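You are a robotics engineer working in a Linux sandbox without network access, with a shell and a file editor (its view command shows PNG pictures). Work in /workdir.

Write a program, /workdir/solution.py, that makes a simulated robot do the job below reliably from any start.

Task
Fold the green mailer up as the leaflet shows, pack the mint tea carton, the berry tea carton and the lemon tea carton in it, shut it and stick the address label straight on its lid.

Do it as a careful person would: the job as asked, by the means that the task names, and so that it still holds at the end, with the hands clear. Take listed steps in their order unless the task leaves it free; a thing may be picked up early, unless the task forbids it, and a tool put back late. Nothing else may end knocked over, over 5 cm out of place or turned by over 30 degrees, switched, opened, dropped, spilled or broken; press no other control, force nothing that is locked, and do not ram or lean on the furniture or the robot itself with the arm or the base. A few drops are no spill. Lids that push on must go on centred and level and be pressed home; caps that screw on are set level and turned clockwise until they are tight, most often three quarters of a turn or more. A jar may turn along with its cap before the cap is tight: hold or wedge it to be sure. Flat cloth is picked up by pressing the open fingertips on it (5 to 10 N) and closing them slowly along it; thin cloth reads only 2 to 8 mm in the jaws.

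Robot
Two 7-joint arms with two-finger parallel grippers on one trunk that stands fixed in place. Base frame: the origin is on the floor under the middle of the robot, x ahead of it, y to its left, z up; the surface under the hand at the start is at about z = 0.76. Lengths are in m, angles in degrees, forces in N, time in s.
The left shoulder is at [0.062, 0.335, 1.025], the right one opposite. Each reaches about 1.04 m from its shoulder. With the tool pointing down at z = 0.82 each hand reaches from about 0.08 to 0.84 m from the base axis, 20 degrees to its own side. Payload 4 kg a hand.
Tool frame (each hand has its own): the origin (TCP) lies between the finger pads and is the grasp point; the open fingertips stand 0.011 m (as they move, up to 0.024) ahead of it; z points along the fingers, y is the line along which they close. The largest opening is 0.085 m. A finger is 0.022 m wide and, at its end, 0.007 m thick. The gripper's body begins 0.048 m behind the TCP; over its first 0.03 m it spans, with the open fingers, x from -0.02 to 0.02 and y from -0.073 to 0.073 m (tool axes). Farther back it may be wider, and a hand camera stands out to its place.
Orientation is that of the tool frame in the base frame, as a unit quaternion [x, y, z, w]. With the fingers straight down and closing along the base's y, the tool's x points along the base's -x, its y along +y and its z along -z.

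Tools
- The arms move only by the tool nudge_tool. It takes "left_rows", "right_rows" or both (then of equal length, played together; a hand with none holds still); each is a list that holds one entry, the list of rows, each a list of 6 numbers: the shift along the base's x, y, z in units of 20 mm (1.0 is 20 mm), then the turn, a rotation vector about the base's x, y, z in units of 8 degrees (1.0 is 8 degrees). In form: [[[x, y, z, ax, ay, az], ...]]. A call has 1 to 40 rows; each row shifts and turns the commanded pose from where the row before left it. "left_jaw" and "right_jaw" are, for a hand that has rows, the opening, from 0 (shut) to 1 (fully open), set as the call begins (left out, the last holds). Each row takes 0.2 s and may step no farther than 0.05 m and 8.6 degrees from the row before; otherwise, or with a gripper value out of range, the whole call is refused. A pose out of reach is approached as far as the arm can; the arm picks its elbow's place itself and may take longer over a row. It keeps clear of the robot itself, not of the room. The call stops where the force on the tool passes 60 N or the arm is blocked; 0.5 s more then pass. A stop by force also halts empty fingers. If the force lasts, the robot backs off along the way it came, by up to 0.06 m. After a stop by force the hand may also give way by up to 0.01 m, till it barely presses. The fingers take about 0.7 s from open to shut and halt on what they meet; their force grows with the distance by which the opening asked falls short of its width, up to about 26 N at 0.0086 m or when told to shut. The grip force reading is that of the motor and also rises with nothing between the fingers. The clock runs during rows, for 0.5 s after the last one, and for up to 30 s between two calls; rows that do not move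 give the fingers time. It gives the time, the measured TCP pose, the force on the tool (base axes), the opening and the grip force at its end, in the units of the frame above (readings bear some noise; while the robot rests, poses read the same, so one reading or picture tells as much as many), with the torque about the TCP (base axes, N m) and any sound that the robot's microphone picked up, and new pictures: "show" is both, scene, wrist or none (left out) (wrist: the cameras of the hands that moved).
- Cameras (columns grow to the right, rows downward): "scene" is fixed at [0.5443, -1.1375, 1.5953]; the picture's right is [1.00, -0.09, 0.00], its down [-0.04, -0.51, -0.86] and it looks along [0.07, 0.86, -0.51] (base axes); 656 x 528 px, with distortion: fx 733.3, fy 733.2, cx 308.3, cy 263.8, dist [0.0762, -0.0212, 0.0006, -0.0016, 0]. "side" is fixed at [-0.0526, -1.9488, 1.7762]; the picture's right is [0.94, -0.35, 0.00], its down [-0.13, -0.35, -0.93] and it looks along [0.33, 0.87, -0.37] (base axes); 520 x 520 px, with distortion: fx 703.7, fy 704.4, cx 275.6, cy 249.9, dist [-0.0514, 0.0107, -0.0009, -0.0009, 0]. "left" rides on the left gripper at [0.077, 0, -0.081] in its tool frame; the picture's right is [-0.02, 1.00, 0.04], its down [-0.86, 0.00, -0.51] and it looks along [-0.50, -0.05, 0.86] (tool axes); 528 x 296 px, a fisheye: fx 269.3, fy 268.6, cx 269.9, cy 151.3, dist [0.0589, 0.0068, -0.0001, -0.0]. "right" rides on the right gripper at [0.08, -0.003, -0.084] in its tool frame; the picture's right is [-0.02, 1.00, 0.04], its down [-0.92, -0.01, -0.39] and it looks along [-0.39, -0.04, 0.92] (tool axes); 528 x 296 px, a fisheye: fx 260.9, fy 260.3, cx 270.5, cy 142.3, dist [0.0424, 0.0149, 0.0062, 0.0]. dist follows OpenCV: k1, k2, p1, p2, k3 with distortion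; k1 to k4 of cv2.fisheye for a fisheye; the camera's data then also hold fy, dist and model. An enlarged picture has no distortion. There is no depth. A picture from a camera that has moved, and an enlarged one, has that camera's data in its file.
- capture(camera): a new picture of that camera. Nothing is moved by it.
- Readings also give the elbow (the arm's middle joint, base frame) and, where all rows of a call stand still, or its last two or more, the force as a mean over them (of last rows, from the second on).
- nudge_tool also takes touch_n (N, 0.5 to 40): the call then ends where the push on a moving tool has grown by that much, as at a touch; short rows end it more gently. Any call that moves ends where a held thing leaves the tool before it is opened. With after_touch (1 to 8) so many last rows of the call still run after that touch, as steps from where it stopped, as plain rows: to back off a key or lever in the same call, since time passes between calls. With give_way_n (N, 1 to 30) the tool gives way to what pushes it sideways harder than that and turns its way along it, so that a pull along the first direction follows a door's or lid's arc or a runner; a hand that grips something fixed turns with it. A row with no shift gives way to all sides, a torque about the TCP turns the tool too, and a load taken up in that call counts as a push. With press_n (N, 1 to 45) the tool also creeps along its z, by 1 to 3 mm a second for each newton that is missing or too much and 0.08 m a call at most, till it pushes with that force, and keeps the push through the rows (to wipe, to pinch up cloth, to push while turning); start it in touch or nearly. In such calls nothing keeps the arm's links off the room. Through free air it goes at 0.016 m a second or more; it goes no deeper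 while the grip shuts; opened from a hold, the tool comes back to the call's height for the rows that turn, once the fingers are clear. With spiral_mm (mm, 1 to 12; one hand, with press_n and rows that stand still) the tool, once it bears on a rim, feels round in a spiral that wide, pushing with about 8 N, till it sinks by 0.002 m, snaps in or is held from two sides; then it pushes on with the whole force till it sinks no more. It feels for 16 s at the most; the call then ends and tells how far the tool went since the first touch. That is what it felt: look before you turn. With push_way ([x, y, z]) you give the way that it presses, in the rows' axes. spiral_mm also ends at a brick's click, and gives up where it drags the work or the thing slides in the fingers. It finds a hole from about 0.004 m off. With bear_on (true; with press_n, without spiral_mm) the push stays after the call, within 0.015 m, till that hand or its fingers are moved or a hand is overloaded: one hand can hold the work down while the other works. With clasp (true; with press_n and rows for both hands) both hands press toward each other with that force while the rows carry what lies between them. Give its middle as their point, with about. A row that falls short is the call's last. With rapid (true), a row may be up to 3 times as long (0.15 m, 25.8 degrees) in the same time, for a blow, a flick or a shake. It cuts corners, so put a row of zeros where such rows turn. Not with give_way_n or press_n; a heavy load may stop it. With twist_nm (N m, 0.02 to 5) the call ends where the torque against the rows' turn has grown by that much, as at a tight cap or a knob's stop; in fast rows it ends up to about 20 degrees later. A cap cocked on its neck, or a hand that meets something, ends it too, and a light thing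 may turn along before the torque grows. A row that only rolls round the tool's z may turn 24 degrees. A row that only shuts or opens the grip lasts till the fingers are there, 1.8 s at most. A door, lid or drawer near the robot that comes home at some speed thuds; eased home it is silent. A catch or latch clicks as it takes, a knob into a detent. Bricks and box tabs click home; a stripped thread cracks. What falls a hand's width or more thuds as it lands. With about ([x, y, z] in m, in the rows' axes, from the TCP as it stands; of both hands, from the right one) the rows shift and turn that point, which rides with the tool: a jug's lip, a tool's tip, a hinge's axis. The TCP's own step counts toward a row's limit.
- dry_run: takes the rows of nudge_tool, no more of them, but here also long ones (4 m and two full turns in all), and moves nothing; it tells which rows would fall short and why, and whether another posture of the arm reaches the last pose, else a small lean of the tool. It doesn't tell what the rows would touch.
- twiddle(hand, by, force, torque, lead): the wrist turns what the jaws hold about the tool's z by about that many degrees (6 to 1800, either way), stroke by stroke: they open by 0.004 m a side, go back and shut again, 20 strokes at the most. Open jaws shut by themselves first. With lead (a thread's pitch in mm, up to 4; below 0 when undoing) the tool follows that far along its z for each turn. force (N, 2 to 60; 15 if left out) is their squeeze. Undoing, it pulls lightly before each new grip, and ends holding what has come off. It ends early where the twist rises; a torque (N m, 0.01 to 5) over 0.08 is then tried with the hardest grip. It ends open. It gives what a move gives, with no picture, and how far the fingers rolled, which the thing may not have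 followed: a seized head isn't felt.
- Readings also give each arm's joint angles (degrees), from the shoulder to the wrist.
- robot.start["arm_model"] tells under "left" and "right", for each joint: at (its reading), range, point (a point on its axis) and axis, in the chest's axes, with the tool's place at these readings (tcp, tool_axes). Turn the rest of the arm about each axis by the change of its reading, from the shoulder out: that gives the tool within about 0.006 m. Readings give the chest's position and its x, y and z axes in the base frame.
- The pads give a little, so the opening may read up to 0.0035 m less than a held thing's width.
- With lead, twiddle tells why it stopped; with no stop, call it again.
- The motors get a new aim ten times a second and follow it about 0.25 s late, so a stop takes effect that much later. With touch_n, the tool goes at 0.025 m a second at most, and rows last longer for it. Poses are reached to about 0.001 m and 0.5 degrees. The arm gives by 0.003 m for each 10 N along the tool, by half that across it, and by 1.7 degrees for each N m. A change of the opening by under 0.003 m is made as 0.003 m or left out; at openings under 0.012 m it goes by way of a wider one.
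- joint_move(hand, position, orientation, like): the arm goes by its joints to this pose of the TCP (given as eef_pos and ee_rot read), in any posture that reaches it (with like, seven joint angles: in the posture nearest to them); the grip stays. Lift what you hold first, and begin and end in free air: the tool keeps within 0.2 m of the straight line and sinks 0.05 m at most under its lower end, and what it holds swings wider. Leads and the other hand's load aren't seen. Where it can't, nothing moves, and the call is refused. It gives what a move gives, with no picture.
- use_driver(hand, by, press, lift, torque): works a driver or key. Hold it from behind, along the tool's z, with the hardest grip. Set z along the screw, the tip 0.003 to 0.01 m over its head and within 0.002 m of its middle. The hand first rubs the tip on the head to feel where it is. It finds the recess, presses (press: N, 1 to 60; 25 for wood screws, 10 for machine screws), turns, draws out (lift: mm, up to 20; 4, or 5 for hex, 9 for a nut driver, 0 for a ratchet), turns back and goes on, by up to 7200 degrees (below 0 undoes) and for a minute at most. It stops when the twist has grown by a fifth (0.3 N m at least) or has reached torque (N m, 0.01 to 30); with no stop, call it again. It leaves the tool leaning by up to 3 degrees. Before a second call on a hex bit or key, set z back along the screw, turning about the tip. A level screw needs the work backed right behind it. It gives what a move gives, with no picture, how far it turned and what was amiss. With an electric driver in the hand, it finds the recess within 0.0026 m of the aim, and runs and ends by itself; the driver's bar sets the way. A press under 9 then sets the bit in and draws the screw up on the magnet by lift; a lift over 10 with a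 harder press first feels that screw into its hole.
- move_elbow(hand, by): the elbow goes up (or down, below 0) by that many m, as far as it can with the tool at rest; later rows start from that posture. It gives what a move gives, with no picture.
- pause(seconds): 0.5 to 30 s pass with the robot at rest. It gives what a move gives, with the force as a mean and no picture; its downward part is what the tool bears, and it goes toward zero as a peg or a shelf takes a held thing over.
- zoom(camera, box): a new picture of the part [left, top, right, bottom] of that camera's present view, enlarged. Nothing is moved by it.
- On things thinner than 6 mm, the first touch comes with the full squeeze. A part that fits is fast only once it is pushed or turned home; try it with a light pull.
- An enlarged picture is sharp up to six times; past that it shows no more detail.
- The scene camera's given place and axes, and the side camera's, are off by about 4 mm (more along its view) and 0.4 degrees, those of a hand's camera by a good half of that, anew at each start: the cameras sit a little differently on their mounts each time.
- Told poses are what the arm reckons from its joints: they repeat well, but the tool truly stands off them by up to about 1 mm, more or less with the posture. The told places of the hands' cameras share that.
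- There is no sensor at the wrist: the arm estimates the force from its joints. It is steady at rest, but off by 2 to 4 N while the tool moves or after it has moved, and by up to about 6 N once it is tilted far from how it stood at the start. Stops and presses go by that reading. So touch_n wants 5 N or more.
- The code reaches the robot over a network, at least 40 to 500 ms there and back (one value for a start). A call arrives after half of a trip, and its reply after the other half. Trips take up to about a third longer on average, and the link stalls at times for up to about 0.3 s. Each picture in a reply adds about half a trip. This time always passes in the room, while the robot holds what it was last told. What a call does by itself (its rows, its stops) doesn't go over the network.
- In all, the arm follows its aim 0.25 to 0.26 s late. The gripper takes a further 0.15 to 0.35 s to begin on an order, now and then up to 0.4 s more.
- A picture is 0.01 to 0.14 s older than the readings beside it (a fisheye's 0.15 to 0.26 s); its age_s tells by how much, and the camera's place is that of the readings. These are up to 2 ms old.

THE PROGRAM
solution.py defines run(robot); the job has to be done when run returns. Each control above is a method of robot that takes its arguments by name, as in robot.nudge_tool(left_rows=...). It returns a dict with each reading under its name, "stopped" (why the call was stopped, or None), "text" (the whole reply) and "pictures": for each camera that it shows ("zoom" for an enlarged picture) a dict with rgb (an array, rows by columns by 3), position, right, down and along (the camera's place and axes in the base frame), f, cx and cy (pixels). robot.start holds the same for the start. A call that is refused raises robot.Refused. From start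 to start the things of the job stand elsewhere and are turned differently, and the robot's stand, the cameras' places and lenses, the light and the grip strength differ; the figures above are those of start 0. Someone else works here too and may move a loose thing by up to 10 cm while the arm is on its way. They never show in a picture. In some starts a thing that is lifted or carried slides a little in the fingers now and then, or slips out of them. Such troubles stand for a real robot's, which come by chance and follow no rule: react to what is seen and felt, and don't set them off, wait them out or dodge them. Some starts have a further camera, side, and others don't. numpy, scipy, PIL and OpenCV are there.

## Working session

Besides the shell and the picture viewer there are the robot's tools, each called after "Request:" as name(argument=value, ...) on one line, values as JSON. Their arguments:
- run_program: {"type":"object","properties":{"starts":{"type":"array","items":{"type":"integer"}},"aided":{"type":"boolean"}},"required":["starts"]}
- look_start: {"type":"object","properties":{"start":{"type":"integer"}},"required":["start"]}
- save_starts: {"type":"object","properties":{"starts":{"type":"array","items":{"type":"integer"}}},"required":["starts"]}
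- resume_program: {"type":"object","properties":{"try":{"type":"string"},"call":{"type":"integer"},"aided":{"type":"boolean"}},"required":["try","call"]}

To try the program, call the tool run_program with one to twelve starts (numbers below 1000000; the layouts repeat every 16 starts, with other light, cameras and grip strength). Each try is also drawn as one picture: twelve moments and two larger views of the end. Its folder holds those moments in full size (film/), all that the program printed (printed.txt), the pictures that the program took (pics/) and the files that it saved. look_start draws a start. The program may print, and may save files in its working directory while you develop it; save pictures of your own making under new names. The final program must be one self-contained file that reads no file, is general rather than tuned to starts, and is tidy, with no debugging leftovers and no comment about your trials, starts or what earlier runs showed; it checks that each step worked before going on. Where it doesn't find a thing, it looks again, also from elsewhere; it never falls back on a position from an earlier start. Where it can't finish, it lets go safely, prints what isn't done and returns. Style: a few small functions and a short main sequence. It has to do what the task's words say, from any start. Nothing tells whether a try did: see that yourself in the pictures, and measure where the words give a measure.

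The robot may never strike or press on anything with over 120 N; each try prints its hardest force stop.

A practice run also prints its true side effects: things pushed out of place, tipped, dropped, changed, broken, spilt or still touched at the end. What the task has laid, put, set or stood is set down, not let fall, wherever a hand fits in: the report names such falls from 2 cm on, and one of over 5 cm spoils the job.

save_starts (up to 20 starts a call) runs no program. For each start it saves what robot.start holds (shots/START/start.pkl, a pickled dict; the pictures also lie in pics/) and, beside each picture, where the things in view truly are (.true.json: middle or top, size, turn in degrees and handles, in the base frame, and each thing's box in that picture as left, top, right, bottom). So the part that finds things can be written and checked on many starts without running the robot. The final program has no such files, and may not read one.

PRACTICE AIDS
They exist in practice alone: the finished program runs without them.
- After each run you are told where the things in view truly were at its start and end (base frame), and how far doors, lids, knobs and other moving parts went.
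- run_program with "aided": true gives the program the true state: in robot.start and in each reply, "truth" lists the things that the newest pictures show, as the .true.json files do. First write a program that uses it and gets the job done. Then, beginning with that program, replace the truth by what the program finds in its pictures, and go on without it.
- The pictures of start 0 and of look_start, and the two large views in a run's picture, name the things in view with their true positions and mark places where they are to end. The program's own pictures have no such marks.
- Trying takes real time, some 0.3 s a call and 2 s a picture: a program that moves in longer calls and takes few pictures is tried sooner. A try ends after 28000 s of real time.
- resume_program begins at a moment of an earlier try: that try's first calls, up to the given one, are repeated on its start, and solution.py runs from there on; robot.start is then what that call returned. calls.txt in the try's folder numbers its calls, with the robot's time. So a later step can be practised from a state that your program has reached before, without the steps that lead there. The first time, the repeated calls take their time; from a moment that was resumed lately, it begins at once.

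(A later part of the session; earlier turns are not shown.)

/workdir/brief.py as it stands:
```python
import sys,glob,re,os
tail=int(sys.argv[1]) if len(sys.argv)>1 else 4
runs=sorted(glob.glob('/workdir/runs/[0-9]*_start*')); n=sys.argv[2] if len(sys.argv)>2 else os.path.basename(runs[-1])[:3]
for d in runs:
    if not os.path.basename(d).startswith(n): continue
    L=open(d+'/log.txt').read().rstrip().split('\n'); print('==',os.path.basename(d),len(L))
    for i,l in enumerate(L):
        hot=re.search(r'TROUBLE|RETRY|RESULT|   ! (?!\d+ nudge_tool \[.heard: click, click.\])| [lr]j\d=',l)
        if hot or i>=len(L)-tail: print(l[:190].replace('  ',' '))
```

Request:
run_program(starts=[28,31,32,23,30,18,25,22], aided=true)

```text
start 28: the program ran to its end; ended at 1016 s after 407 calls; force stops 0; side effects: none; picture: runs/056_start28/film.png
truly, at the start (base frame, m): green mailer middle [0.532, 0.079, 0.766], turned -49.0 degrees; mint tea carton middle [0.399, 0.383, 0.78], turned 102.0 degrees; green mailer inside top [0.535, 0.082, 0.767], turned -49.0 degrees; berry tea carton middle [0.469, 0.389, 0.78], turned -82.0 degrees; lemon tea carton middle [0.561, 0.438, 0.78], turned 117.0 degrees; address label middle [0.487, -0.322, 0.84], turned -101.0 degrees; green mailer right front ear middle [0.537, -0.06, 0.766], turned to -0.0 degrees (shut 90.0, open 0.0); green mailer front wall middle [0.465, 0.022, 0.766], turned to 0.0 degrees (shut 90.0, open 0.0); green mailer left inner wall middle [0.404, 0.228, 0.766], turned to 0.0 degrees (shut 90.0, open 0.0); tea carton board middle [0.486, 0.413, 0.768], turned -64.0 degrees; green mailer right outer wall middle [0.612, -0.014, 0.766], turned to -0.0 degrees (shut 90.0,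 open 0.0); green mailer left wall top middle [0.428, 0.201, 0.766], turned to 0.0 degrees (shut 90.0, open 0.0); green mailer left back ear middle [0.527, 0.218, 0.766], turned to 0.0 degrees (shut 90.0, open 0.0); green mailer right wall top middle [0.636, -0.042, 0.766], turned to 0.0 degrees (shut 90.0, open 0.0); green mailer left front ear middle [0.395, 0.105, 0.766], turned to -0.0 degrees (shut 90.0, open 0.0); green mailer left outer wall middle [0.452, 0.172, 0.766], turned to -0.0 degrees (shut 90.0, open 0.0)
truly, at the end (base frame, m): green mailer middle [0.578, 0.003, 0.766], turned -91.0 degrees; mint tea carton middle [0.587, -0.001, 0.775], turned -1.0 degrees; green mailer inside top [0.582, 0.002, 0.767], turned -91.0 degrees; berry tea carton middle [0.586, 0.0, 0.791], turned 179.0 degrees; lemon tea carton middle [0.585, -0.001, 0.806], turned -2.0 degrees; address label middle [0.578, -0.013, 0.833], turned -91.0 degrees; green mailer right wall top middle [0.576, -0.083, 0.834], turned to 85.8 degrees (shut 90.0, open 0.0); green mailer left wall top middle [0.58, 0.088, 0.834], turned to 83.4 degrees (shut 90.0, open 0.0); green mailer right lid wing middle [0.577, -0.075, 0.806], turned to 88.1 degrees (shut 90.0, open 0.0); green mailer right outer wall middle [0.575, -0.086, 0.8], turned to 89.6 degrees (shut 90.0, open 0.0); green mailer right inner wall middle [0.576, -0.079, 0.801], turned to 94.5 degrees (shut 90.0, open 0.0); green mailer right front ear middle [0.545, -0.082, 0.799], turned to 89.5 degrees (shut 90.0, open 0.0); green mailer left lid wing middle [0.581, 0.08, 0.806], turned to 89.1 degrees (shut 90.0, open 0.0); green mailer left outer wall middle [0.58, 0.091, 0.8], turned to 89.6 degrees (shut 90.0, open 0.0);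 green mailer left front ear middle [0.549, 0.088, 0.799], turned to 89.5 degrees (shut 90.0, open 0.0); green mailer left inner wall middle [0.579, 0.084, 0.801], turned to 95.9 degrees (shut 90.0, open 0.0)
truly, parts that move: green mailer right front ear turns from 90 (shut) to 0 (open) degrees: -0 at the start, -15.9 to 151.3 on the way, 89.5 at the end; green mailer front wall turns from 90 (shut) to 0 (open) degrees: 0 at the start, 0 to 142.3 on the way, 89.3 at the end; green mailer left inner wall turns from 90 (shut) to 0 (open) degrees: 0 at the start, 0 to 102.1 on the way, 95.9 at the end; green mailer right outer wall turns from 90 (shut) to 0 (open) degrees: -0 at the start, -0 to 89.7 on the way, 89.6 at the end; green mailer left wall top turns from 90 (shut) to 0 (open) degrees: 0 at the start, 0 to 94.8 on the way, 83.4 at the end; green mailer left back ear turns from 90 (shut) to 0 (open) degrees: 0 at the start, -0.9 to 152.9 on the way, 89.5 at the end; green mailer right wall top turns from 90 (shut) to 0 (open) degrees: 0 at the start, 0 to 98.1 on the way, 85.8 at the end; green mailer left front ear turns from 90 (shut) to 0 (open) degrees: -0 at the start, -15.9 to 151.6 on the way, 89.5 at the end

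start 31: the program ran to its end; ended at 142 s after 53 calls; force stops 0; side effects: the hand isn't clear of parcel; picture: runs/056_start31/film.png
truly, at the start (base frame, m): green mailer middle [0.549, 0.053, 0.762], turned -131.0 degrees; mint tea carton middle [0.605, 0.314, 0.777], turned 72.0 degrees; green mailer inside top [0.552, 0.051, 0.764], turned -131.0 degrees; berry tea carton middle [0.517, 0.301, 0.777], turned -119.0 degrees; lemon tea carton middle [0.678, 0.322, 0.777], turned 71.0 degrees; address label middle [0.449, -0.286, 0.836], turned -108.0 degrees; green mailer right back ear middle [0.542, -0.086, 0.762], turned to 0.0 degrees (shut 90.0, open 0.0); green mailer right outer wall middle [0.468, -0.039, 0.762], turned to -0.0 degrees (shut 90.0, open 0.0); green mailer right wall top middle [0.444, -0.067, 0.762], turned to 0.0 degrees (shut 90.0, open 0.0); green mailer right lid wing middle [0.613, -0.138, 0.762], turned to 0.0 degrees (shut 90.0, open 0.0); green mailer back wall middle [0.615, -0.005, 0.762], turned to -0.0 degrees (shut 90.0, open 0.0); green mailer right inner wall middle [0.419, -0.095, 0.762], turned to 0.0 degrees (shut 90.0, open 0.0); green mailer lid middle [0.68, -0.062, 0.762], turned to -0.0 degrees (shut 90.0, open 0.0); green mailer right front ear middle [0.412, 0.028, 0.762], turned to -0.0 degrees (shut 90.0, open 0.0); label feeder middle [0.495, -0.301, 0.798], turned -108.0 degrees; green mailer front wall middle [0.483, 0.111, 0.762], turned to 0.0 degrees (shut 90.0, open 0.0)
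truly, at the end (base frame, m): green mailer middle [0.49, 0.014, 0.762], turned -89.0 degrees; mint tea carton middle [0.605, 0.314, 0.777], turned 72.0 degrees; green mailer inside top [0.494, 0.014, 0.764], turned -89.0 degrees; berry tea carton middle [0.516, 0.302, 0.777], turned -119.0 degrees; lemon tea carton middle [0.678, 0.322, 0.777], turned 70.0 degrees; address label middle [0.449, -0.286, 0.836], turned -108.0 degrees; green mailer back wall middle [0.578, 0.015, 0.762], turned to 0.0 degrees (shut 90.0, open 0.0); green mailer front wall middle [0.433, 0.014, 0.796], turned to 84.5 degrees (shut 90.0, open 0.0); green mailer right front ear middle [0.432, -0.095, 0.795], turned to -5.3 degrees (shut 90.0, open 0.0); green mailer left back ear middle [0.575, 0.124, 0.762], turned to 0.0 degrees (shut 90.0, open 0.0); green mailer right back ear middle [0.577, -0.094, 0.762], turned to 0.0 degrees (shut 90.0, open 0.0); green mailer left outer wall middle [0.489, 0.137, 0.762], turned to 0.0 degrees (shut 90.0, open 0.0); green mailer right outer wall middle [0.491, -0.108, 0.762], turned to 0.0 degrees (shut 90.0, open 0.0); green mailer lid middle [0.664, 0.016, 0.762], turned to -0.0 degrees (shut 90.0, open 0.0); green mailer left front ear middle [0.429, 0.123, 0.795], turned to -5.3 degrees (shut 90.0, open 0.0); green mailer left wall top middle [0.488, 0.174, 0.762], turned to 0.0 degrees (shut 90.0, open 0.0)
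truly, parts that move: green mailer right back ear turns from 90 (shut) to 0 (open) degrees: 0 at the start, 0 to 0 on the way, 0 at the end; green mailer right outer wall turns from 90 (shut) to 0 (open) degrees: -0 at the start, -0 to -0 on the way, 0 at the end; green mailer right wall top turns from 90 (shut) to 0 (open) degrees: 0 at the start, 0 to 0.1 on the way, 0.1 at the end; green mailer right lid wing turns from 90 (shut) to 0 (open) degrees: 0 at the start, 0 to 0 on the way, 0 at the end; green mailer back wall turns from 90 (shut) to 0 (open) degrees: -0 at the start, -0 to -0 on the way, 0 at the end; green mailer right inner wall turns from 90 (shut) to 0 (open) degrees: 0 at the start, 0 to 0 on the way, -0 at the end; green mailer lid turns from 90 (shut) to 0 (open) degrees: -0 at the start, -0 to -0 on the way, -0 at the end; green mailer right front ear turns from 90 (shut) to 0 (open) degrees: -0 at the start, -17.4 to -0 on the way, -5.3 at the end

start 32: the program ran to its end; ended at 126 s after 46 calls; force stops 0; side effects: the hand isn't clear of parcel; picture: runs/056_start32/film.png
truly, at the start (base frame, m): green mailer middle [0.567, 0.086, 0.761], turned -100.0 degrees; mint tea carton middle [0.446, 0.412, 0.776], turned 104.0 degrees; green mailer inside top [0.571, 0.085, 0.763], turned -100.0 degrees; berry tea carton middle [0.515, 0.448, 0.776], turned 115.0 degrees; lemon tea carton middle [0.583, 0.468, 0.776], turned -70.0 degrees; address label middle [0.535, -0.247, 0.835], turned -115.0 degrees; green mailer right front ear middle [0.463, -0.007, 0.761], turned to -0.0 degrees (shut 90.0, open 0.0); tea carton board middle [0.519, 0.431, 0.764], turned -68.0 degrees; water jug middle [0.702,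 0.694, 0.865], turned 125.0 degrees; green mailer front wall middle [0.481, 0.101, 0.761], turned to 0.0 degrees (shut 90.0, open 0.0); green mailer right outer wall middle [0.546, -0.035, 0.761], turned to -0.0 degrees (shut 90.0, open 0.0); green mailer right wall top middle [0.539, -0.072, 0.761], turned to 0.0 degrees (shut 90.0, open 0.0); green mailer right inner wall middle [0.533, -0.108, 0.761], turned to 0.0 degrees (shut 90.0, open 0.0); green mailer left front ear middle [0.501, 0.208, 0.761], turned to -0.0 degrees (shut 90.0, open 0.0); green mailer right back ear middle [0.634, -0.037, 0.761], turned to 0.0 degrees (shut 90.0, open 0.0); green mailer left inner wall middle [0.601, 0.279, 0.761], turned to 0.0 degrees (shut 90.0, open 0.0)
truly, at the end (base frame, m): green mailer middle [0.519, 0.062, 0.761], turned -90.0 degrees; mint tea carton middle [0.446, 0.412, 0.776], turned 104.0 degrees; green mailer inside top [0.523, 0.062, 0.763], turned -90.0 degrees; berry tea carton middle [0.515, 0.448, 0.776], turned 115.0 degrees; lemon tea carton middle [0.583, 0.468, 0.776], turned -70.0 degrees; address label middle [0.535, -0.247, 0.835], turned -115.0 degrees; green mailer back wall middle [0.607, 0.063, 0.761], turned to 0.0 degrees (shut 90.0, open 0.0); green mailer front wall middle [0.461, 0.062, 0.795], turned to 84.1 degrees (shut 90.0, open 0.0); green mailer left back ear middle [0.605, 0.172, 0.761], turned to 0.0 degrees (shut 90.0, open 0.0); green mailer right front ear middle [0.462, -0.047, 0.794], turned to -0.3 degrees (shut 90.0, open 0.0); green mailer right back ear middle [0.606, -0.046, 0.761], turned to 0.0 degrees (shut 90.0, open 0.0); green mailer left outer wall middle [0.518, 0.185, 0.761], turned to 0.0 degrees (shut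 90.0, open 0.0); green mailer right outer wall middle [0.52, -0.06, 0.761], turned to 0.0 degrees (shut 90.0, open 0.0); green mailer lid middle [0.693, 0.063, 0.761], turned to -0.0 degrees (shut 90.0, open 0.0); green mailer left front ear middle [0.461, 0.171, 0.794], turned to -0.3 degrees (shut 90.0, open 0.0); green mailer left wall top middle [0.518, 0.222, 0.761], turned to 0.0 degrees (shut 90.0, open 0.0)
truly, parts that move: green mailer right front ear turns from 90 (shut) to 0 (open) degrees: -0 at the start, -14.7 to -0 on the way, -0.3 at the end; green mailer front wall turns from 90 (shut) to 0 (open) degrees: 0 at the start, 0 to 142.1 on the way, 84.1 at the end; green mailer right outer wall turns from 90 (shut) to 0 (open) degrees: -0 at the start, -0 to -0 on the way, 0 at the end; green mailer right wall top turns from 90 (shut) to 0 (open) degrees: 0 at the start, 0 to 0 on the way, 0 at the end; green mailer right inner wall turns from 90 (shut) to 0 (open) degrees: 0 at the start, 0 to 0 on the way, -0 at the end; green mailer left front ear turns from 90 (shut) to 0 (open) degrees: -0 at the start, -14.7 to -0 on the way, -0.3 at the end; green mailer right back ear turns from 90 (shut) to 0 (open) degrees: 0 at the start, 0 to 0 on the way, 0 at the end; green mailer left inner wall turns from 90 (shut) to 0 (open) degrees: 0 at the start, 0 to 0 on the way, 0 at the end

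start 23: the program ran to its end; ended at 124 s after 46 calls; force stops 0; side effects: the hand isn't clear of parcel; picture: runs/056_start23/film.png
truly, at the start (base frame, m): green mailer middle [0.474, 0.017, 0.753], turned -82.0 degrees; mint tea carton middle [0.5, 0.342, 0.768], turned 167.0 degrees; green mailer inside top [0.478, 0.017, 0.755], turned -82.0 degrees; berry tea carton middle [0.405, 0.372, 0.768], turned 99.0 degrees; lemon tea carton middle [0.583, 0.36, 0.768], turned 84.0 degrees; address label middle [0.474, -0.358, 0.827], turned -99.0 degrees; green mailer left inner wall middle [0.447, 0.212, 0.753], turned to 0.0 degrees (shut 90.0, open 0.0); tea carton board middle [0.494, 0.364, 0.756], turned -85.0 degrees; green mailer front wall middle [0.388, 0.005, 0.753], turned to 0.0 degrees (shut 90.0, open 0.0); green mailer left wall top middle [0.452, 0.175, 0.753], turned to 0.0 degrees (shut 90.0, open 0.0); green mailer right front ear middle [0.404, -0.103, 0.753], turned to -0.0 degrees (shut 90.0, open 0.0); green mailer left outer wall middle [0.458, 0.138, 0.753], turned to -0.0 degrees (shut 90.0, open 0.0); green mailer right outer wall middle [0.491, -0.105, 0.753], turned to -0.0 degrees (shut 90.0, open 0.0); green mailer left back ear middle [0.545, 0.137, 0.753], turned to 0.0 degrees (shut 90.0, open 0.0); green mailer left front ear middle [0.374, 0.113, 0.753], turned to -0.0 degrees (shut 90.0, open 0.0); green mailer right wall top middle [0.496, -0.142, 0.753], turned to 0.0 degrees (shut 90.0, open 0.0)
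truly, at the end (base frame, m): green mailer middle [0.484, 0.004, 0.754], turned -90.0 degrees; mint tea carton middle [0.5, 0.342, 0.768], turned 167.0 degrees; green mailer inside top [0.488, 0.004, 0.755], turned -90.0 degrees; berry tea carton middle [0.405, 0.372, 0.768], turned 99.0 degrees; lemon tea carton middle [0.583, 0.36, 0.768], turned 84.0 degrees; address label middle [0.474, -0.358, 0.827], turned -99.0 degrees; green mailer back wall middle [0.572, 0.004, 0.754], turned to 0.0 degrees (shut 90.0, open 0.0); green mailer front wall middle [0.426, 0.005, 0.787], turned to 83.8 degrees (shut 90.0, open 0.0); green mailer right front ear middle [0.426, -0.104, 0.786], turned to -0.5 degrees (shut 90.0, open 0.0); green mailer left back ear middle [0.571, 0.113, 0.754], turned to 0.0 degrees (shut 90.0, open 0.0); green mailer right back ear middle [0.57, -0.105, 0.754], turned to 0.0 degrees (shut 90.0, open 0.0); green mailer left outer wall middle [0.485, 0.127, 0.753], turned to -0.0 degrees (shut 90.0, open 0.0); green mailer right outer wall middle [0.483, -0.118, 0.754], turned to 0.0 degrees (shut 90.0, open 0.0); green mailer left front ear middle [0.427, 0.113, 0.786], turned to -0.5 degrees (shut 90.0, open 0.0); green mailer lid middle [0.659, 0.003, 0.753], turned to -0.0 degrees (shut 90.0, open 0.0); green mailer left wall top middle [0.485, 0.164, 0.754], turned to 0.1 degrees (shut 90.0, open 0.0)
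truly, parts that move: green mailer left inner wall turns from 90 (shut) to 0 (open) degrees: 0 at the start, 0 to 0 on the way, 0 at the end; green mailer front wall turns from 90 (shut) to 0 (open) degrees: 0 at the start, 0 to 141.8 on the way, 83.8 at the end; green mailer left wall top turns from 90 (shut) to 0 (open) degrees: 0 at the start, 0 to 0.1 on the way, 0.1 at the end; green mailer right front ear turns from 90 (shut) to 0 (open) degrees: -0 at the start, -14 to -0 on the way, -0.5 at the end; green mailer left outer wall turns from 90 (shut) to 0 (open) degrees: -0 at the start, -0 to -0 on the way, -0 at the end; green mailer right outer wall turns from 90 (shut) to 0 (open) degrees: -0 at the start, -0 to -0 on the way, 0 at the end; green mailer left back ear turns from 90 (shut) to 0 (open) degrees: 0 at the start, 0 to 0 on the way, 0 at the end; green mailer left front ear turns from 90 (shut) to 0 (open) degrees: -0 at the start, -14 to -0 on the way, -0.5 at the end

start 30: the program ran to its end; ended at 1013 s after 392 calls; force stops 0; side effects: none; picture: runs/056_start30/film.png
truly, at the start (base frame, m): green mailer middle [0.503, 0.05, 0.755], turned -107.0 degrees; mint tea carton middle [0.406, 0.409, 0.771], turned 162.0 degrees; green mailer inside top [0.507, 0.049, 0.757], turned -107.0 degrees; berry tea carton middle [0.387, 0.33, 0.771], turned 136.0 degrees; lemon tea carton middle [0.428, 0.482, 0.771], turned -15.0 degrees; address label middle [0.43, -0.241, 0.829], turned -102.0 degrees; green mailer right front ear middle [0.388, -0.029, 0.755], turned to -0.0 degrees (shut 90.0, open 0.0); green mailer front wall middle [0.419, 0.076, 0.755], turned to 0.0 degrees (shut 90.0, open 0.0); green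 mailer right outer wall middle [0.467, -0.067, 0.755], turned to -0.0 degrees (shut 90.0, open 0.0); tea carton board middle [0.408, 0.402, 0.758], turned 158.0 degrees; green mailer right wall top middle [0.456, -0.103, 0.755], turned to 0.0 degrees (shut 90.0, open 0.0); green mailer right inner wall middle [0.445, -0.138, 0.755], turned to 0.0 degrees (shut 90.0, open 0.0); green mailer right back ear middle [0.554, -0.08, 0.755], turned to 0.0 degrees (shut 90.0, open 0.0); green mailer left front ear middle [0.453, 0.179, 0.755], turned to -0.0 degrees (shut 90.0, open 0.0); green mailer back wall middle [0.587, 0.024, 0.755], turned to -0.0 degrees (shut 90.0, open 0.0); water jug middle [0.568, 0.615, 0.859], turned 120.0 degrees
truly, at the end (base frame, m): green mailer middle [0.597, -0.001, 0.755], turned -99.0 degrees; mint tea carton middle [0.604, -0.002, 0.765], turned -10.0 degrees; green mailer inside top [0.601, -0.001, 0.757], turned -99.0 degrees; berry tea carton middle [0.604, -0.001, 0.783], turned -10.0 degrees; lemon tea carton middle [0.601, -0.001, 0.8], turned 170.0 degrees; address label middle [0.43, -0.241, 0.829], turned -102.0 degrees; green mailer right wall top middle [0.583, -0.085, 0.824], turned to 86.0 degrees (shut 90.0, open 0.0); green mailer left wall top middle [0.611, 0.083, 0.824], turned to 83.0 degrees (shut 90.0, open 0.0); green mailer right lid wing middle [0.58, -0.077, 0.815], turned to 88.4 degrees (shut 90.0, open 0.0); green mailer left lid wing middle [0.605, 0.076, 0.815], turned to 88.8 degrees (shut 90.0, open 0.0); green mailer tuck flap middle [0.526, 0.011, 0.872], turned to -17.3 degrees (shut 90.0, open 0.0); green mailer right outer wall middle [0.583, -0.088, 0.79], turned to 89.6 degrees (shut 90.0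, open 0.0); green mailer left front ear middle [0.581, 0.088, 0.788], turned to 89.5 degrees (shut 90.0, open 0.0); green mailer right inner wall middle [0.584, -0.081, 0.79], turned to 93.9 degrees (shut 90.0, open 0.0); green mailer left outer wall middle [0.611, 0.086, 0.79], turned to 89.6 degrees (shut 90.0, open 0.0); green mailer right back ear middle [0.612, -0.09, 0.787], turned to 89.5 degrees (shut 90.0, open 0.0)
truly, parts that move: green mailer right front ear turns from 90 (shut) to 0 (open) degrees: -0 at the start, -13.6 to 151.3 on the way, 89.5 at the end; green mailer front wall turns from 90 (shut) to 0 (open) degrees: 0 at the start, 0 to 141.6 on the way, 89.8 at the end; green mailer right outer wall turns from 90 (shut) to 0 (open) degrees: -0 at the start, -0 to 89.7 on the way, 89.6 at the end; green mailer right wall top turns from 90 (shut) to 0 (open) degrees: 0 at the start, 0 to 98.1 on the way, 86 at the end; green mailer right inner wall turns from 90 (shut) to 0 (open) degrees: 0 at the start, 0 to 100.2 on the way, 93.9 at the end; green mailer right back ear turns from 90 (shut) to 0 (open) degrees: 0 at the start, -6.4 to 152.6 on the way, 89.5 at the end; green mailer left front ear turns from 90 (shut) to 0 (open) degrees: -0 at the start, -13.6 to 150.3 on the way, 89.5 at the end; green mailer back wall turns from 90 (shut) to 0 (open) degrees: -0 at the start, -0.3 to 138 on the way, 91.1 at the end

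start 18: the program ran to its end; ended at 126 s after 46 calls; force stops 0; side effects: the hand isn't clear of parcel; picture: runs/056_start18/film.png
truly, at the start (base frame, m): green mailer middle [0.609, 0.132, 0.761], turned -104.0 degrees; mint tea carton middle [0.607, 0.449, 0.776], turned 102.0 degrees; green mailer inside top [0.613, 0.131, 0.763], turned -104.0 degrees; berry tea carton middle [0.689, 0.449, 0.776], turned 100.0 degrees; lemon tea carton middle [0.524, 0.421, 0.776], turned -74.0 degrees; address label middle [0.565, -0.19, 0.835], turned -93.0 degrees; green mailer right front ear middle [0.498, 0.048, 0.761], turned to -0.0 degrees (shut 90.0, open 0.0); green mailer right inner wall middle [0.56, -0.059, 0.761], turned to 0.0 degrees (shut 90.0, open 0.0); green mailer right wall top middle [0.569, -0.023, 0.761], turned to 0.0 degrees (shut 90.0, open 0.0); tea carton board middle [0.601, 0.439, 0.764], turned 103.0 degrees; green mailer right outer wall middle [0.579, 0.013, 0.761], turned to -0.0 degrees (shut 90.0, open 0.0); green mailer front wall middle [0.524, 0.153, 0.761], turned to 0.0 degrees (shut 90.0, open 0.0); water jug middle [0.737, 0.662, 0.865], turned 71.0 degrees; green mailer right back ear middle [0.666, 0.005, 0.761], turned to 0.0 degrees (shut 90.0, open 0.0); label feeder middle [0.613, -0.192, 0.797], turned -93.0 degrees; green mailer left inner wall middle [0.658, 0.322, 0.761], turned to 0.0 degrees (shut 90.0, open 0.0)
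truly, at the end (base frame, m): green mailer middle [0.556, 0.12, 0.761], turned -92.0 degrees; mint tea carton middle [0.607, 0.449, 0.776], turned 102.0 degrees; green mailer inside top [0.56, 0.12, 0.763], turned -92.0 degrees; berry tea carton middle [0.689, 0.449, 0.776], turned 100.0 degrees; lemon tea carton middle [0.524, 0.421, 0.776], turned -74.0 degrees; address label middle [0.565, -0.19, 0.835], turned -93.0 degrees; green mailer back wall middle [0.644, 0.117, 0.761], turned to -0.0 degrees (shut 90.0, open 0.0); green mailer front wall middle [0.499, 0.121, 0.795], turned to 85.1 degrees (shut 90.0, open 0.0); green mailer right front ear middle [0.493, 0.013, 0.793], turned to -8.0 degrees (shut 90.0, open 0.0); green mailer left back ear middle [0.646, 0.226, 0.761], turned to 0.0 degrees (shut 90.0, open 0.0); green mailer right back ear middle [0.64, 0.008, 0.761], turned to 0.0 degrees (shut 90.0, open 0.0); green mailer left outer wall middle [0.56, 0.242, 0.761], turned to 0.0 degrees (shut 90.0, open 0.0); green mailer right outer wall middle [0.553, -0.003, 0.761], turned to 0.0 degrees (shut 90.0, open 0.0); green mailer lid middle [0.73, 0.115, 0.761], turned to 0.0 degrees (shut 90.0, open 0.0); green mailer left front ear middle [0.499, 0.23, 0.793], turned to -8.0 degrees (shut 90.0, open 0.0); green mailer left wall top middle [0.561, 0.279, 0.761], turned to 0.0 degrees (shut 90.0, open 0.0)
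truly, parts that move: green mailer right front ear turns from 90 (shut) to 0 (open) degrees: -0 at the start, -20.4 to -0 on the way, -8 at the end; green mailer right inner wall turns from 90 (shut) to 0 (open) degrees: 0 at the start, 0 to 0 on the way, -0 at the end; green mailer right wall top turns from 90 (shut) to 0 (open) degrees: 0 at the start, 0 to 0 on the way, 0 at the end; green mailer right outer wall turns from 90 (shut) to 0 (open) degrees: -0 at the start, -0 to -0 on the way, 0 at the end; green mailer front wall turns from 90 (shut) to 0 (open) degrees: 0 at the start, 0 to 143.9 on the way, 85.1 at the end; green mailer right back ear turns from 90 (shut) to 0 (open) degrees: 0 at the start, 0 to 0 on the way, 0 at the end; green mailer left inner wall turns from 90 (shut) to 0 (open) degrees: 0 at the start, 0 to 0 on the way, 0 at the end; green mailer left front ear turns from 90 (shut) to 0 (open) degrees: -0 at the start, -20.4 to -0 on the way, -8 at the end

start 25: the program ran to its end; ended at 688 s after 247 calls; force stops 0; side effects: parcel left side is still touched; parcel left inner is still touched; picture: runs/056_start25/film.png
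truly, at the start (base frame, m): green mailer middle [0.594, 0.012, 0.754], turned 30.0 degrees; mint tea carton middle [0.478, 0.366, 0.768], turned 85.0 degrees; green mailer inside top [0.592, 0.015, 0.755], turned 30.0 degrees; berry tea carton middle [0.545, 0.351, 0.768], turned 82.0 degrees; lemon tea carton middle [0.643, 0.338, 0.768], turned -81.0 degrees; address label middle [0.528, -0.276, 0.828], turned -93.0 degrees; tea carton board middle [0.561, 0.352, 0.756], turned -99.0 degrees; green mailer left wall top middle [0.456, -0.069, 0.754], turned to 0.0 degrees (shut 90.0, open 0.0); green mailer left outer wall middle [0.488, -0.05, 0.754], turned to -0.0 degrees (shut 90.0, open 0.0); green mailer left inner wall middle [0.424, -0.087, 0.754], turned to 0.0 degrees (shut 90.0, open 0.0); green mailer tuck flap middle [0.464, 0.234, 0.754], turned to 0.0 degrees (shut 90.0, open 0.0); green mailer left back ear middle [0.456, 0.032, 0.754], turned to 0.0 degrees (shut 90.0, open 0.0); green mailer left front ear middle [0.544, -0.118, 0.754], turned to -0.0 degrees (shut 90.0, open 0.0); green mailer right lid wing middle [0.594, 0.214, 0.754], turned to 0.0 degrees (shut 90.0, open 0.0); green mailer lid middle [0.506, 0.163, 0.754], turned to -0.0 degrees (shut 90.0, open 0.0); green mailer left lid wing middle [0.418, 0.111, 0.754], turned to 0.0 degrees (shut 90.0, open 0.0)
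truly, at the end (base frame, m): green mailer middle [0.516, 0.045, 0.754], turned -91.0 degrees; mint tea carton middle [0.478, 0.366, 0.768], turned 85.0 degrees; green mailer inside top [0.52, 0.045, 0.756], turned -91.0 degrees; berry tea carton middle [0.545, 0.351, 0.768], turned 82.0 degrees; lemon tea carton middle [0.643, 0.338, 0.768], turned -81.0 degrees; address label middle [0.528, -0.276, 0.828], turned -93.0 degrees; green mailer left wall top middle [0.518, 0.13, 0.823], turned to 83.1 degrees (shut 90.0, open 0.0); green mailer left inner wall middle [0.518, 0.127, 0.79], turned to 97.3 degrees (shut 90.0, open 0.0); green mailer left outer wall middle [0.518, 0.133, 0.788], turned to 90.0 degrees (shut 90.0, open 0.0); green mailer right wall top middle [0.515, -0.04, 0.822], turned to 84.0 degrees (shut 90.0, open 0.0); green mailer left front ear middle [0.487, 0.131, 0.787], turned to 89.5 degrees (shut 90.0, open 0.0); green mailer left back ear middle [0.548, 0.13, 0.787], turned to 89.5 degrees (shut 90.0, open 0.0); green mailer right front ear middle [0.485, -0.04, 0.787], turned to 89.5 degrees (shut 90.0, open 0.0); green mailer right inner wall middle [0.515, -0.036, 0.789], turned to 95.4 degrees (shut 90.0, open 0.0); green mailer right outer wall middle [0.515, -0.043, 0.788], turned to 89.6 degrees (shut 90.0, open 0.0); green mailer right back ear middle [0.546, -0.04, 0.787], turned to 89.5 degrees (shut 90.0, open 0.0)
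truly, parts that move: green mailer left wall top turns from 90 (shut) to 0 (open) degrees: 0 at the start, 0 to 95.4 on the way, 83.1 at the end; green mailer left outer wall turns from 90 (shut) to 0 (open) degrees: -0 at the start, -0 to 90.3 on the way, 90 at the end; green mailer left inner wall turns from 90 (shut) to 0 (open) degrees: 0 at the start, 0 to 109 on the way, 97.3 at the end; green mailer tuck flap turns from 90 (shut) to 0 (open) degrees: 0 at the start, 0 to 0 on the way, -0 at the end; green mailer left back ear turns from 90 (shut) to 0 (open) degrees: 0 at the start, -0.9 to 152.9 on the way, 89.5 at the end; green mailer left front ear turns from 90 (shut) to 0 (open) degrees: -0 at the start, -16.4 to 151.5 on the way, 89.5 at the end; green mailer right lid wing turns from 90 (shut) to 0 (open) degrees: 0 at the start, -0.9 to 0.2 on the way, -0.3 at the end; green mailer lid turns from 90 (shut) to 0 (open) degrees: -0 at the start, -51.2 to -0 on the way, -28.4 at the end

start 22: the program ran to its end; ended at 539 s after 208 calls; force stops 0; side effects: parcel lid is still touched; parcel right dust is still touched; picture: runs/056_start22/film.png
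truly, at the start (base frame, m): green mailer middle [0.579, -0.112, 0.765], turned -134.0 degrees; mint tea carton middle [0.566, 0.239, 0.779], turned 5.0 degrees; green mailer inside top [0.582, -0.115, 0.766], turned -134.0 degrees; berry tea carton middle [0.557, 0.324, 0.779], turned -170.0 degrees; lemon tea carton middle [0.589, 0.159, 0.779], turned -149.0 degrees; address label middle [0.543, -0.449, 0.838], turned -77.0 degrees; green mailer right outer wall middle [0.493, -0.199, 0.765], turned to -0.0 degrees (shut 90.0, open 0.0); green mailer right wall top middle [0.467, -0.226, 0.765], turned to 0.0 degrees (shut 90.0, open 0.0); green mailer right back ear middle [0.565, -0.25, 0.765], turned to 0.0 degrees (shut 90.0, open 0.0); green mailer right front ear middle [0.441, -0.129, 0.765], turned to -0.0 degrees (shut 90.0, open 0.0); green mailer right inner wall middle [0.441, -0.252, 0.765], turned to 0.0 degrees (shut 90.0, open 0.0); green mailer back wall middle [0.642, -0.174, 0.765], turned to -0.0 degrees (shut 90.0, open 0.0); green mailer front wall middle [0.517, -0.05, 0.765], turned to 0.0 degrees (shut 90.0, open 0.0); green mailer right lid wing middle [0.632, -0.307, 0.765], turned to 0.0 degrees (shut 90.0, open 0.0); tea carton board middle [0.578, 0.234, 0.767], turned 7.0 degrees; green mailer lid middle [0.704, -0.234, 0.765], turned to -0.0 degrees (shut 90.0, open 0.0)
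truly, at the end (base frame, m): green mailer middle [0.502, -0.114, 0.785], turned -91.0 degrees; mint tea carton middle [0.546, 0.26, 0.779], turned -7.0 degrees; green mailer inside top [0.506, -0.115, 0.786], turned -91.0 degrees; berry tea carton middle [0.554, 0.344, 0.779], turned 179.0 degrees; lemon tea carton middle [0.553, 0.176, 0.779], turned -161.0 degrees; address label middle [0.543, -0.449, 0.838], turned -77.0 degrees; green mailer left front ear middle [0.484, -0.031, 0.831], turned to 89.5 degrees (shut 90.0, open 0.0); green mailer right lid wing middle [0.605, -0.224, 0.869], turned to 0.5 degrees (shut 90.0, open 0.0); green mailer left outer wall middle [0.514, -0.028, 0.822], turned to 89.6 degrees (shut 90.0, open 0.0); green mailer left inner wall middle [0.515, -0.035, 0.823], turned to 96.8 degrees (shut 90.0, open 0.0); green mailer left wall top middle [0.525, -0.033, 0.855], turned to 82.6 degrees (shut 90.0, open 0.0); green mailer left back ear middle [0.544, -0.032, 0.812], turned to 89.5 degrees (shut 90.0, open 0.0); green mailer lid middle [0.608, -0.122, 0.874], turned to -16.2 degrees (shut 90.0, open 0.0); green mailer front wall middle [0.459, -0.116, 0.834], turned to 87.8 degrees (shut 90.0, open 0.0); green mailer right back ear middle [0.54, -0.202, 0.804], turned to 89.5 degrees (shut 90.0, open 0.0); green mailer tuck flap middle [0.658, -0.126, 0.94], turned to -0.0 degrees (shut 90.0, open 0.0)
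truly, parts that move: green mailer right outer wall turns from 90 (shut) to 0 (open) degrees: -0 at the start, -0 to 82.3 on the way, 44 at the end; green mailer right wall top turns from 90 (shut) to 0 (open) degrees: 0 at the start, 0 to 7.6 on the way, 1.3 at the end; green mailer right back ear turns from 90 (shut) to 0 (open) degrees: 0 at the start, -6.7 to 152.7 on the way, 89.5 at the end; green mailer right front ear turns from 90 (shut) to 0 (open) degrees: -0 at the start, -16.9 to 150.7 on the way, 88.6 at the end; green mailer right inner wall turns from 90 (shut) to 0 (open) degrees: 0 at the start, 0 to 6.7 on the way, 1.3 at the end; green mailer back wall turns from 90 (shut) to 0 (open) degrees: -0 at the start, -0 to 138.3 on the way, 86.5 at the end; green mailer front wall turns from 90 (shut) to 0 (open) degrees: 0 at the start, 0 to 142.6 on the way, 87.8 at the end; green mailer right lid wing turns from 90 (shut) to 0 (open) degrees: 0 at the start, -1.4 to 0.7 on the way, 0.5 at the end
```

```bash
cd /workdir; python3 brief.py 2
```

```text
== 056_start18 13
   all: F=85 Lfe=-8 Rfe=-8
RESULT mint [-331.  39.  24. -166.] t0 berry [-333. 121.  24. -168.] t0 lemon [-300. -42.  24.  18.] t0 addre [309. 20. 76. -1.] t0 F=85 Lfe=-8 Rfe=-8
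== 056_start22 65
   all: F=88 Li=97 Lo=90 Lt=83 lid=-16
RESULT mint [-375.  37.  24.  84.] t0 berry [-459.  44.  24. -90.] t0 lemon [-291.  46.  24. -70.] t0 addre [334. 47. 76. 14.] t0 B=86 F=88 Li=97 Lo=90 Lt=83 lid=-16 Ro=44
== 056_start23 13
   all: F=84
RESULT mint [-338.  16.  24. -103.] t0 berry [-368. -79.  24. -171.] t0 lemon [-356.  99.  24. 174.] t0 addre [362. -10. 76. -9.] t0 F=84
== 056_start25 77
#89 bent [ 2.5 -1.3 5.6] r F(1,2,6) e(0,0,0) w3.2 box(-1,4,1,0,t0) B=138 F=73 lid=-50 lj4=136
   all: 
RESULT mint [-320. -45.  24. 176.] t0 berry [-306.  23.  24. 173.] t0 lemon [-295. 121.  24.  10.] t0 addre [321. 17. 76. -2.] t0 B=88 F=88 lid=-28
== 056_start28 128
#317 wings r F(2,-0,-1) e(0,-1,-0) w3.2 box(1,1,3,0,t1) Lw=91 Rw=92 lj7=-175 rj7=-175
#319 free l F(2,-0,2) e(0,-0,1) w17.9 box(-2,3,3,-1,t1) F=90 Lw=88 Rw=90 tuck=46 lj4=138 lj7=-175 rj7=-175
#320 astride l F(-0,-0,2) e(-1,1,-1) w49.9 box(-3,1,3,-1,t1) F=90 Lw=88 lid=45 Rw=90 tuck=36 rj7=-174
#322 free r F(-1,1,-0) e(-0,0,0) w17.9 box(-3,1,2,-1,t0) F=90 Lw=88 lid=42 Rw=88 tuck=41 rj4=138 rj7=-175
#406 [44] see address q=0.71 [15.7 1.8 70.  1.3] err [ 4.1 -0.4 -1.  0.9] tilt 3 size 50x70 [50. 69.7]
RESULT mint [ 4. 9. 19. 90.] t0 berry [ 3.  8. 35. -90.] t0 lemon [ 4. 7. 50. 89.] t0 addre [16. 0. 71. 0.] t3 B=91 F=89 Lw=89 lid=92 Rw=88 tuck=88
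== 056_start30 140
#317 wings r F(2,-0,-2) e(1,-0,0) w3.3 box(2,1,4,0,t1) Lw=90 Rw=92 lj7=-175 rj7=-175
#319 free l F(-0,6,4) e(3,2,-1) w18.2 box(-1,3,4,-1,t2) Lw=88 lid=45 Rw=90 tuck=43 lj4=138 lj7=-175 rj7=-175
#320 astride l F(-3,-4,8) e(1,-1,5) w51.5 box(0,5,2,-4,t0) F=90 Lw=88 lid=45 Rw=89 tuck=-23 rj7=-174
#322 free r F(-2,-0,0) e(-0,-2,1) w18.2 box(1,9,2,-5,t0) F=90 Lw=88 lid=42 Rw=88 tuck=-15 rj4=138 rj7=-175
  ! 330 nudge_tool ['stopped in row 2 (left hand): the held thing left the tool; the commanded pose is now the measured one']
  ! 364 nudge_tool ['stopped in row 2 (left hand): the held thing left the tool; the commanded pose is now the measured one']
   all: Lw=89 Rw=88 tuck=-17
RESULT mint [-0. 7. 20. 89.] t0 berry [-1. 7. 37. 89.] t0 lemon [ -1.  4. 54. -91.] t0 addre [ 263. -127.  76.  -3.] t0 B=91 F=90 Lw=89 lid=71 Rw=88 tuck=-17
== 056_start31 15
   all: F=84
RESULT mint [-298. 120.  24. 161.] t0 berry [-288.  31.  24. -30.] t0 lemon [-305. 193.  24. 159.] t0 addre [299. -46. 76. -19.] t0 F=84
== 056_start32 13
   all: F=84
RESULT mint [-350. -73.  24. -166.] t0 berry [-386.  -4.  24. -155.] t0 lemon [-406.  64.  24.  20.] t0 addre [309. 16. 76. -25.] t0 F=84
```

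```bash
cd /workdir && sed -i "s/hot=re.search(r'TROUBLE/hot=re.search(r'^\\\\w*(Error|Unfinished|Slipped|Refused)|^[a-z_.]*\\\\.(Unf|Slip|Ref)|TROUBLE/; s/| \[lr\]j\\\\d=//" brief.py; grep -n hot= brief.py; python3 brief.py 0 | grep -v RESULT | cut -c1-330; for s in 23 18; do tail -7 runs/056_start$s/joints.txt; done; tail -8 runs/056_start22/log.txt | cut -c1-250;  tail -7 runs/056_start25/log.txt | cut -c1-250
```

```text
8:        hot=re.search(r'^\w*(Error|Unfinished|Slipped|Refused)|^[a-z_.]*\.(Unf|Slip|Ref)|TROUBLE|RETRY|RESULT|   ! (?!\d+ nudge_tool \[.heard: click, click.\])',l)
== 056_start18 13
== 056_start22 65
== 056_start23 13
== 056_start25 77
== 056_start28 128
== 056_start30 140
  ! 330 nudge_tool ['stopped in row 2 (left hand): the held thing left the tool; the commanded pose is now the measured one']
  ! 364 nudge_tool ['stopped in row 2 (left hand): the held thing left the tool; the commanded pose is now the measured one']
== 056_start31 15
== 056_start32 13
35 nudge_tool 100 [-6, 58, -44, 98, 21, 23, -36, 516, 11, 777, -3, 3, 48] [12, 45, -50, 103, 46, 53, 7, 397, -22, 830, -1, 0, 0]
36 nudge_tool 102 [-6, 58, -44, 98, 21, 23, -36, 516, 11, 777, -2, 3, 48] [76, 46, -10, 132, 93, 52, -85, 309, -20, 789, 0, -1, 0]
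37 nudge_tool 108 [-6, 58, -44, 98, 21, 23, -36, 516, 11, 777, -2, 3, 48] [28, 38, -25, 107, 47, 37, 4, 442, -20, 821, -4, 2, 0]
38 nudge_tool 111 [-6, 58, -44, 98, 21, 23, -36, 516, 11, 777, -2, 3, 48] [28, 41, -24, 105, 48, 36, 5, 459, -20, 808, -6, 0, 8]
39 pause 120 [-6, 58, -44, 98, 21, 23, -36, 516, 11, 777, -2, 3, 47] [28, 41, -24, 105, 48, 36, 4, 459, -20, 807, -5, 0, 7]
40 nudge_tool 122 [-6, 58, -44, 98, 21, 23, -36, 517, 11, 777, -2, 3, 48] [71, 32, -1, 129, 84, 37, -59, 353, -21, 842, 0, 1, 0]
41 nudge_tool 123 [-5, 56, -44, 95, 19, 29, -36, 521, 7, 795, -4, 1, -1] [71, 32, -1, 129, 84, 37, -59, 354, -21, 841, 0, 1, 0]
35 nudge_tool 101 [-19, 61, -45, 87, 14, 38, -15, 591, 125, 784, 1, 1, 46] [24, 58, -51, 72, 48, 70, 12, 471, 96, 840, -1, -1, 2]
36 nudge_tool 104 [-19, 61, -45, 87, 14, 38, -15, 591, 125, 784, 0, 2, 45] [58, 53, -28, 106, 88, 64, -58, 384, 98, 796, -1, -2, 1]
37 nudge_tool 109 [-19, 61, -45, 87, 14, 38, -15, 591, 125, 784, 1, 2, 46] [27, 55, -43, 76, 56, 61, 5, 516, 95, 834, -2, 0, 4]
38 nudge_tool 113 [-19, 61, -45, 87, 14, 38, -15, 591, 125, 784, 1, 1, 45] [27, 58, -42, 74, 56, 61, 7, 530, 95, 813, -7, -4, 10]
39 pause 121 [-19, 61, -45, 87, 14, 38, -15, 591, 125, 784, 1, 2, 45] [27, 58, -42, 74, 56, 60, 7, 531, 95, 812, -6, -3, 8]
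40 nudge_tool 124 [-19, 61, -45, 87, 14, 38, -15, 591, 125, 784, 1, 1, 45] [48, 46, -30, 101, 79, 58, -38, 428, 96, 849, 0, 1, 0]
41 nudge_tool 125 [-17, 59, -44, 84, 13, 43, -16, 596, 123, 800, -1, -1, -1] [48, 46, -30, 101, 79, 58, -38, 428, 97, 848, -1, 1, 0]
#192 up l F(-2,-0,-1) e(-0,1,0) w0.0 box(-0,-1,2,0,t0) Li=3 Lo=84 Lt=4 lid=-34 
#194 down l F(1,-1,3) e(1,0,1) w62.8 box(-0,-1,2,0,t0) B=87 F=85 Li=50 Lo=89 Lt=96 lid=-34 
#199 taken l F(2,1,-0) e(-2,1,6) w9.6 box(-3,-2,2,-1,t0) B=86 F=85 Li=101 Lo=90 Lt=79 lid=-32 
   ! 200 nudge_tool ['heard: click, click']
#200 pressed l F(5,4,35) e(0,0,0) w9.6 box(-3,-3,2,-1,t0) B=86 F=86 Li=99 Lo=90 Lt=82 lid=-32 
<run_path>.Unfinished: a hand could not get where it had to ['run1275', 'main1314', 'fold_tray942', 'fold645', 'find_mailer618', 'let_go600', 'move180', 'move_both174']
      all: F=88 Li=97 Lo=90 Lt=83 lid=-16
RESULT mint  [-375.   37.   24.   84.] t0 berry [-459.   44.   24.  -90.] t0 lemon [-291.   46.   24.  -70.] t0 addre [334.  47.  76.  14.] t0 B=86 F=88 Li=97 Lo=90 Lt=83 lid=-16 Ro=44
#233 down r F(-1,-1,1) e(-1,-0,1) w62.3 box(-0,-1,1,-0,t0) Li=97 Lo=90 Lt=83 Ri=49 Ro=89 Rt=98 
#238 taken r F(-2,-0,0) e(-2,1,6) w9.1 box(-0,-1,1,1,t0) Li=97 Lo=90 Lt=83 Ri=101 Ro=90 Rt=80 
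   ! 239 nudge_tool ['heard: click, click']
#239 pressed r F(1,-2,47) e(0,0,0) w9.7 box(-1,-1,1,-0,t0) Ri=98 Ro=90 Rt=82 
<run_path>.Unfinished: a hand could not get where it had to ['run1275', 'main1314', 'fold_tray942', 'fold645', 'find_mailer618', 'let_go600', 'move180', 'move_both174']
      all: 
RESULT mint  [-320.  -45.   24.  176.] t0 berry [-306.   23.   24.  173.] t0 lemon [-295.  121.   24.   10.] t0 addre [321.  17.  76.  -2.] t0 B=88 F=88 lid=-28
```

```bash
cd /workdir && sed -i "s/hot=re.search(r'.*TROUBLE/hot=re.search(r'^\\\\S*(Error|Unfinished|Slipped|Refused)|TROUBLE/" brief.py; awk '$1>=198 && $1<=204' runs/056_start22/joints.txt | cut -d']' -f1; awk '$1>=196 && $1<=204' runs/056_start25/joints.txt | cut -d']' -f1; head -12 runs/056_start22/log.txt | cut -c1-200; tail -17 runs/056_start28/log.txt | cut -c1-210; ls runs/056_start28/film | tail -4
```

```text
198 nudge_tool 530 [38, 47, -5, 82, 14, 45, -51, 518, -35, 805, 1, -2, 0
199 nudge_tool 531 [38, 47, -5, 82, 14, 45, -51, 518, -35, 805, 1, -2, 0
200 nudge_tool 534 [39, 48, -4, 85, 14, 40, -52, 516, -35, 792, 4, -5, 35
201 nudge_tool 536 [40, 48, -4, 85, 14, 40, -52, 516, -35, 792, 0, 0, 2
202 nudge_tool 537 [39, 48, -4, 85, 14, 40, -52, 517, -35, 791, 2, 1, 1
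203 nudge_tool 538 [40, 41, -5, 86, 12, 48, -51, 491, -24, 848, 0, -1, -2
196 nudge_tool 570 [-32, 64, -64, 115, 46, 21, 42, 463, 84, 810, 1, -4, 1
197 nudge_tool 571 [-32, 65, -64, 114, 46, 21, 42, 464, 83, 810, 0, -3, 4
198 nudge_tool 577 [-32, 65, -64, 114, 46, 21, 42, 465, 83, 810, 0, -3, 4
199 nudge_tool 583 [-32, 65, -64, 114, 46, 21, 42, 465, 83, 810, 0, -3, 4
200 nudge_tool 585 [-32, 65, -64, 114, 46, 21, 42, 465, 83, 810, 0, -3, 4
201 nudge_tool 587 [-32, 65, -64, 114, 46, 22, 42, 464, 84, 810, 0, -1, 4
202 nudge_tool 589 [-32, 65, -65, 114, 46, 22, 42, 464, 84, 810, 0, -3, 1
203 nudge_tool 590 [-32, 65, -65, 114, 46, 22, 42, 464, 84, 810, -1, -3, 1
204 nudge_tool 592 [-32, 65, -65, 114, 46, 22, 42, 465, 83, 810, 0, -3, 0
#10 [0] see mailer q=1.00 [ 580.1 -111.5  761.8 -134.4] err [-1.2  0.5 -1.2 -0.4] tilt 0 
   home [ 485.  -123.5]
#12 felt r F(0,0,2) e(0,0,0) w0.0 box(1,-0,2,0,t0)  
#16 [1] see mailer q=0.99 [ 579.9 -111.6  763.  -134.4] err [-0.9  0.4 -0.  -0.4] tilt 0  | 
#18 slid [4.9 0.8 6.5] r F(7,-2,8) e(3,2,5) w0.0 box(-0,29,2,-17,t0)  
#24 [2] see mailer q=0.19 [ 508.3 -120.2  763.   -96.4] err [ 0.5 -5.7 -0.   6.6] tilt 0  | 
#24 [3] see mailer q=0.99 [ 514.9 -120.5  763.  -102.7] err [-0.6  0.7 -0.   0.3] tilt 0  | 
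#26 slid [ 3.1 -2.3  4. ] r F(-2,-0,6) e(-1,1,5) w0.0 box(-1,21,2,-12,t0)  
#32 [4] see mailer q=0.99 [ 506.6 -121.4  763.   -98. ] err [ 0.3  0.7 -0.   0. ] tilt 0  | 
#34 slid [ 4.7 -0.1  7.1] r F(-1,-1,9) e(-1,1,5) w0.0 box(-1,10,2,-6,t0)  
#40 [5] see mailer q=0.99 [ 495.2 -121.9  763.   -91.7] err [-0.2  1.2 -0.   0.3] tilt 0  | 
#45 felt l F(0,2,0) e(0,0,0) w0.0 box(0,-1,2,-0,t0)  
#339 [36] see mailer q=0.50 [576.1  -0.8 764.  -91.3] err [ 3.9 -1.9 -0.  -0.3] tilt 0 lid=21 tuck=45 Lw=52 Rw=52 | Lw=89 Rw=88
#351 [37] see label f q=0.57 [335.1 -29.8  60.2 171.4]  [120.6 107.4]
#354 [38] see address q=0.96 [325.  -83.9  75.   -9.8] err [ 0.1 -3.  -1.  -0.3] tilt 0 size 50x70 [49.9 69.9]
#357 [39] see address q=0.97 [324.6 -83.5  75.   -9.7] err [-0.3 -2.6 -1.1 -0.2] tilt 0 size 50x70 [49.9 69.8]
#358 pre r F(-2,-1,2) e(-1,-0,-1) w21.6 box(-2,2,2,0,t0) F=89 Lw=89 lid=91 tuck=88 
#360 gripped r F(-1,1,4) e(1,1,2) w0.5 box(-2,2,2,0,t0) Lw=89 lid=91 
#361 peeled r F(-1,-1,1) e(1,0,-1) w0.5 box(-2,2,2,0,t0) Lw=89 lid=91 
#364 [40] see mailer q=0.75 [575.9   8.7 764.  -91.6] err [-5.7 -2.2 -0.  -0.6] tilt 0  | F=89 Lw=89 lid=91 tuck=88
#365 shown r F(0,-1,1) e(-0,-0,-1) w0.5 box(6,2,2,1,t0) B=91 F=89 lid=91 Rw=88 tuck=88 
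#368 [41] see address q=0.67 [16.   2.4 91.8  1.8] err [ -2.6  -1.1 -13.2   0.2] tilt 26 size 50x70 [-1.7  0.6 -0.7  0.9]
#369 laid r F(-1,0,2) e(-0,0,0) w0.5 box(6,2,2,1,t0) B=91 F=89 lid=91 Rw=88 tuck=88 
#372 pressed l F(0,-1,12) e(0,0,0) w0.0 box(6,2,2,1,t0) B=91 F=89 lid=92 Rw=88 tuck=88 
#374 out r F(-0,-1,2) e(0,-1,0) w8.0 box(6,2,2,1,t0) B=91 Lw=89 lid=92 Rw=88 tuck=88 
#403 [42] see mailer q=0.72 [576.2  -1.4 764.  -91.4] err [ 4.4 -1.8 -0.  -0.4] tilt 0 lid=85 | Lw=89 Rw=88
#403 [43] see mailer q=0.71 [576.2  -1.3 764.  -91.4] err [ 4.3 -1.7 -0.  -0.4] tilt 0 lid=65 | Lw=89 Rw=88
#406 [44] see address q=0.71 [15.7  1.8 70.   1.3] err [ 4.1 -0.4 -1.   0.9] tilt 3 size 50x70 [50.  69.7]
RESULT mint  [ 4.  9. 19. 90.] t0 berry [  3.   8.  35. -90.] t0 lemon [ 4.  7. 50. 89.] t0 addre [16.  0. 71.  0.] t3 B=91 F=89 Lw=89 lid=92 Rw=88 tuck=88
08_571s.png
09_711s.png
10_929s.png
11_1016s.png
```

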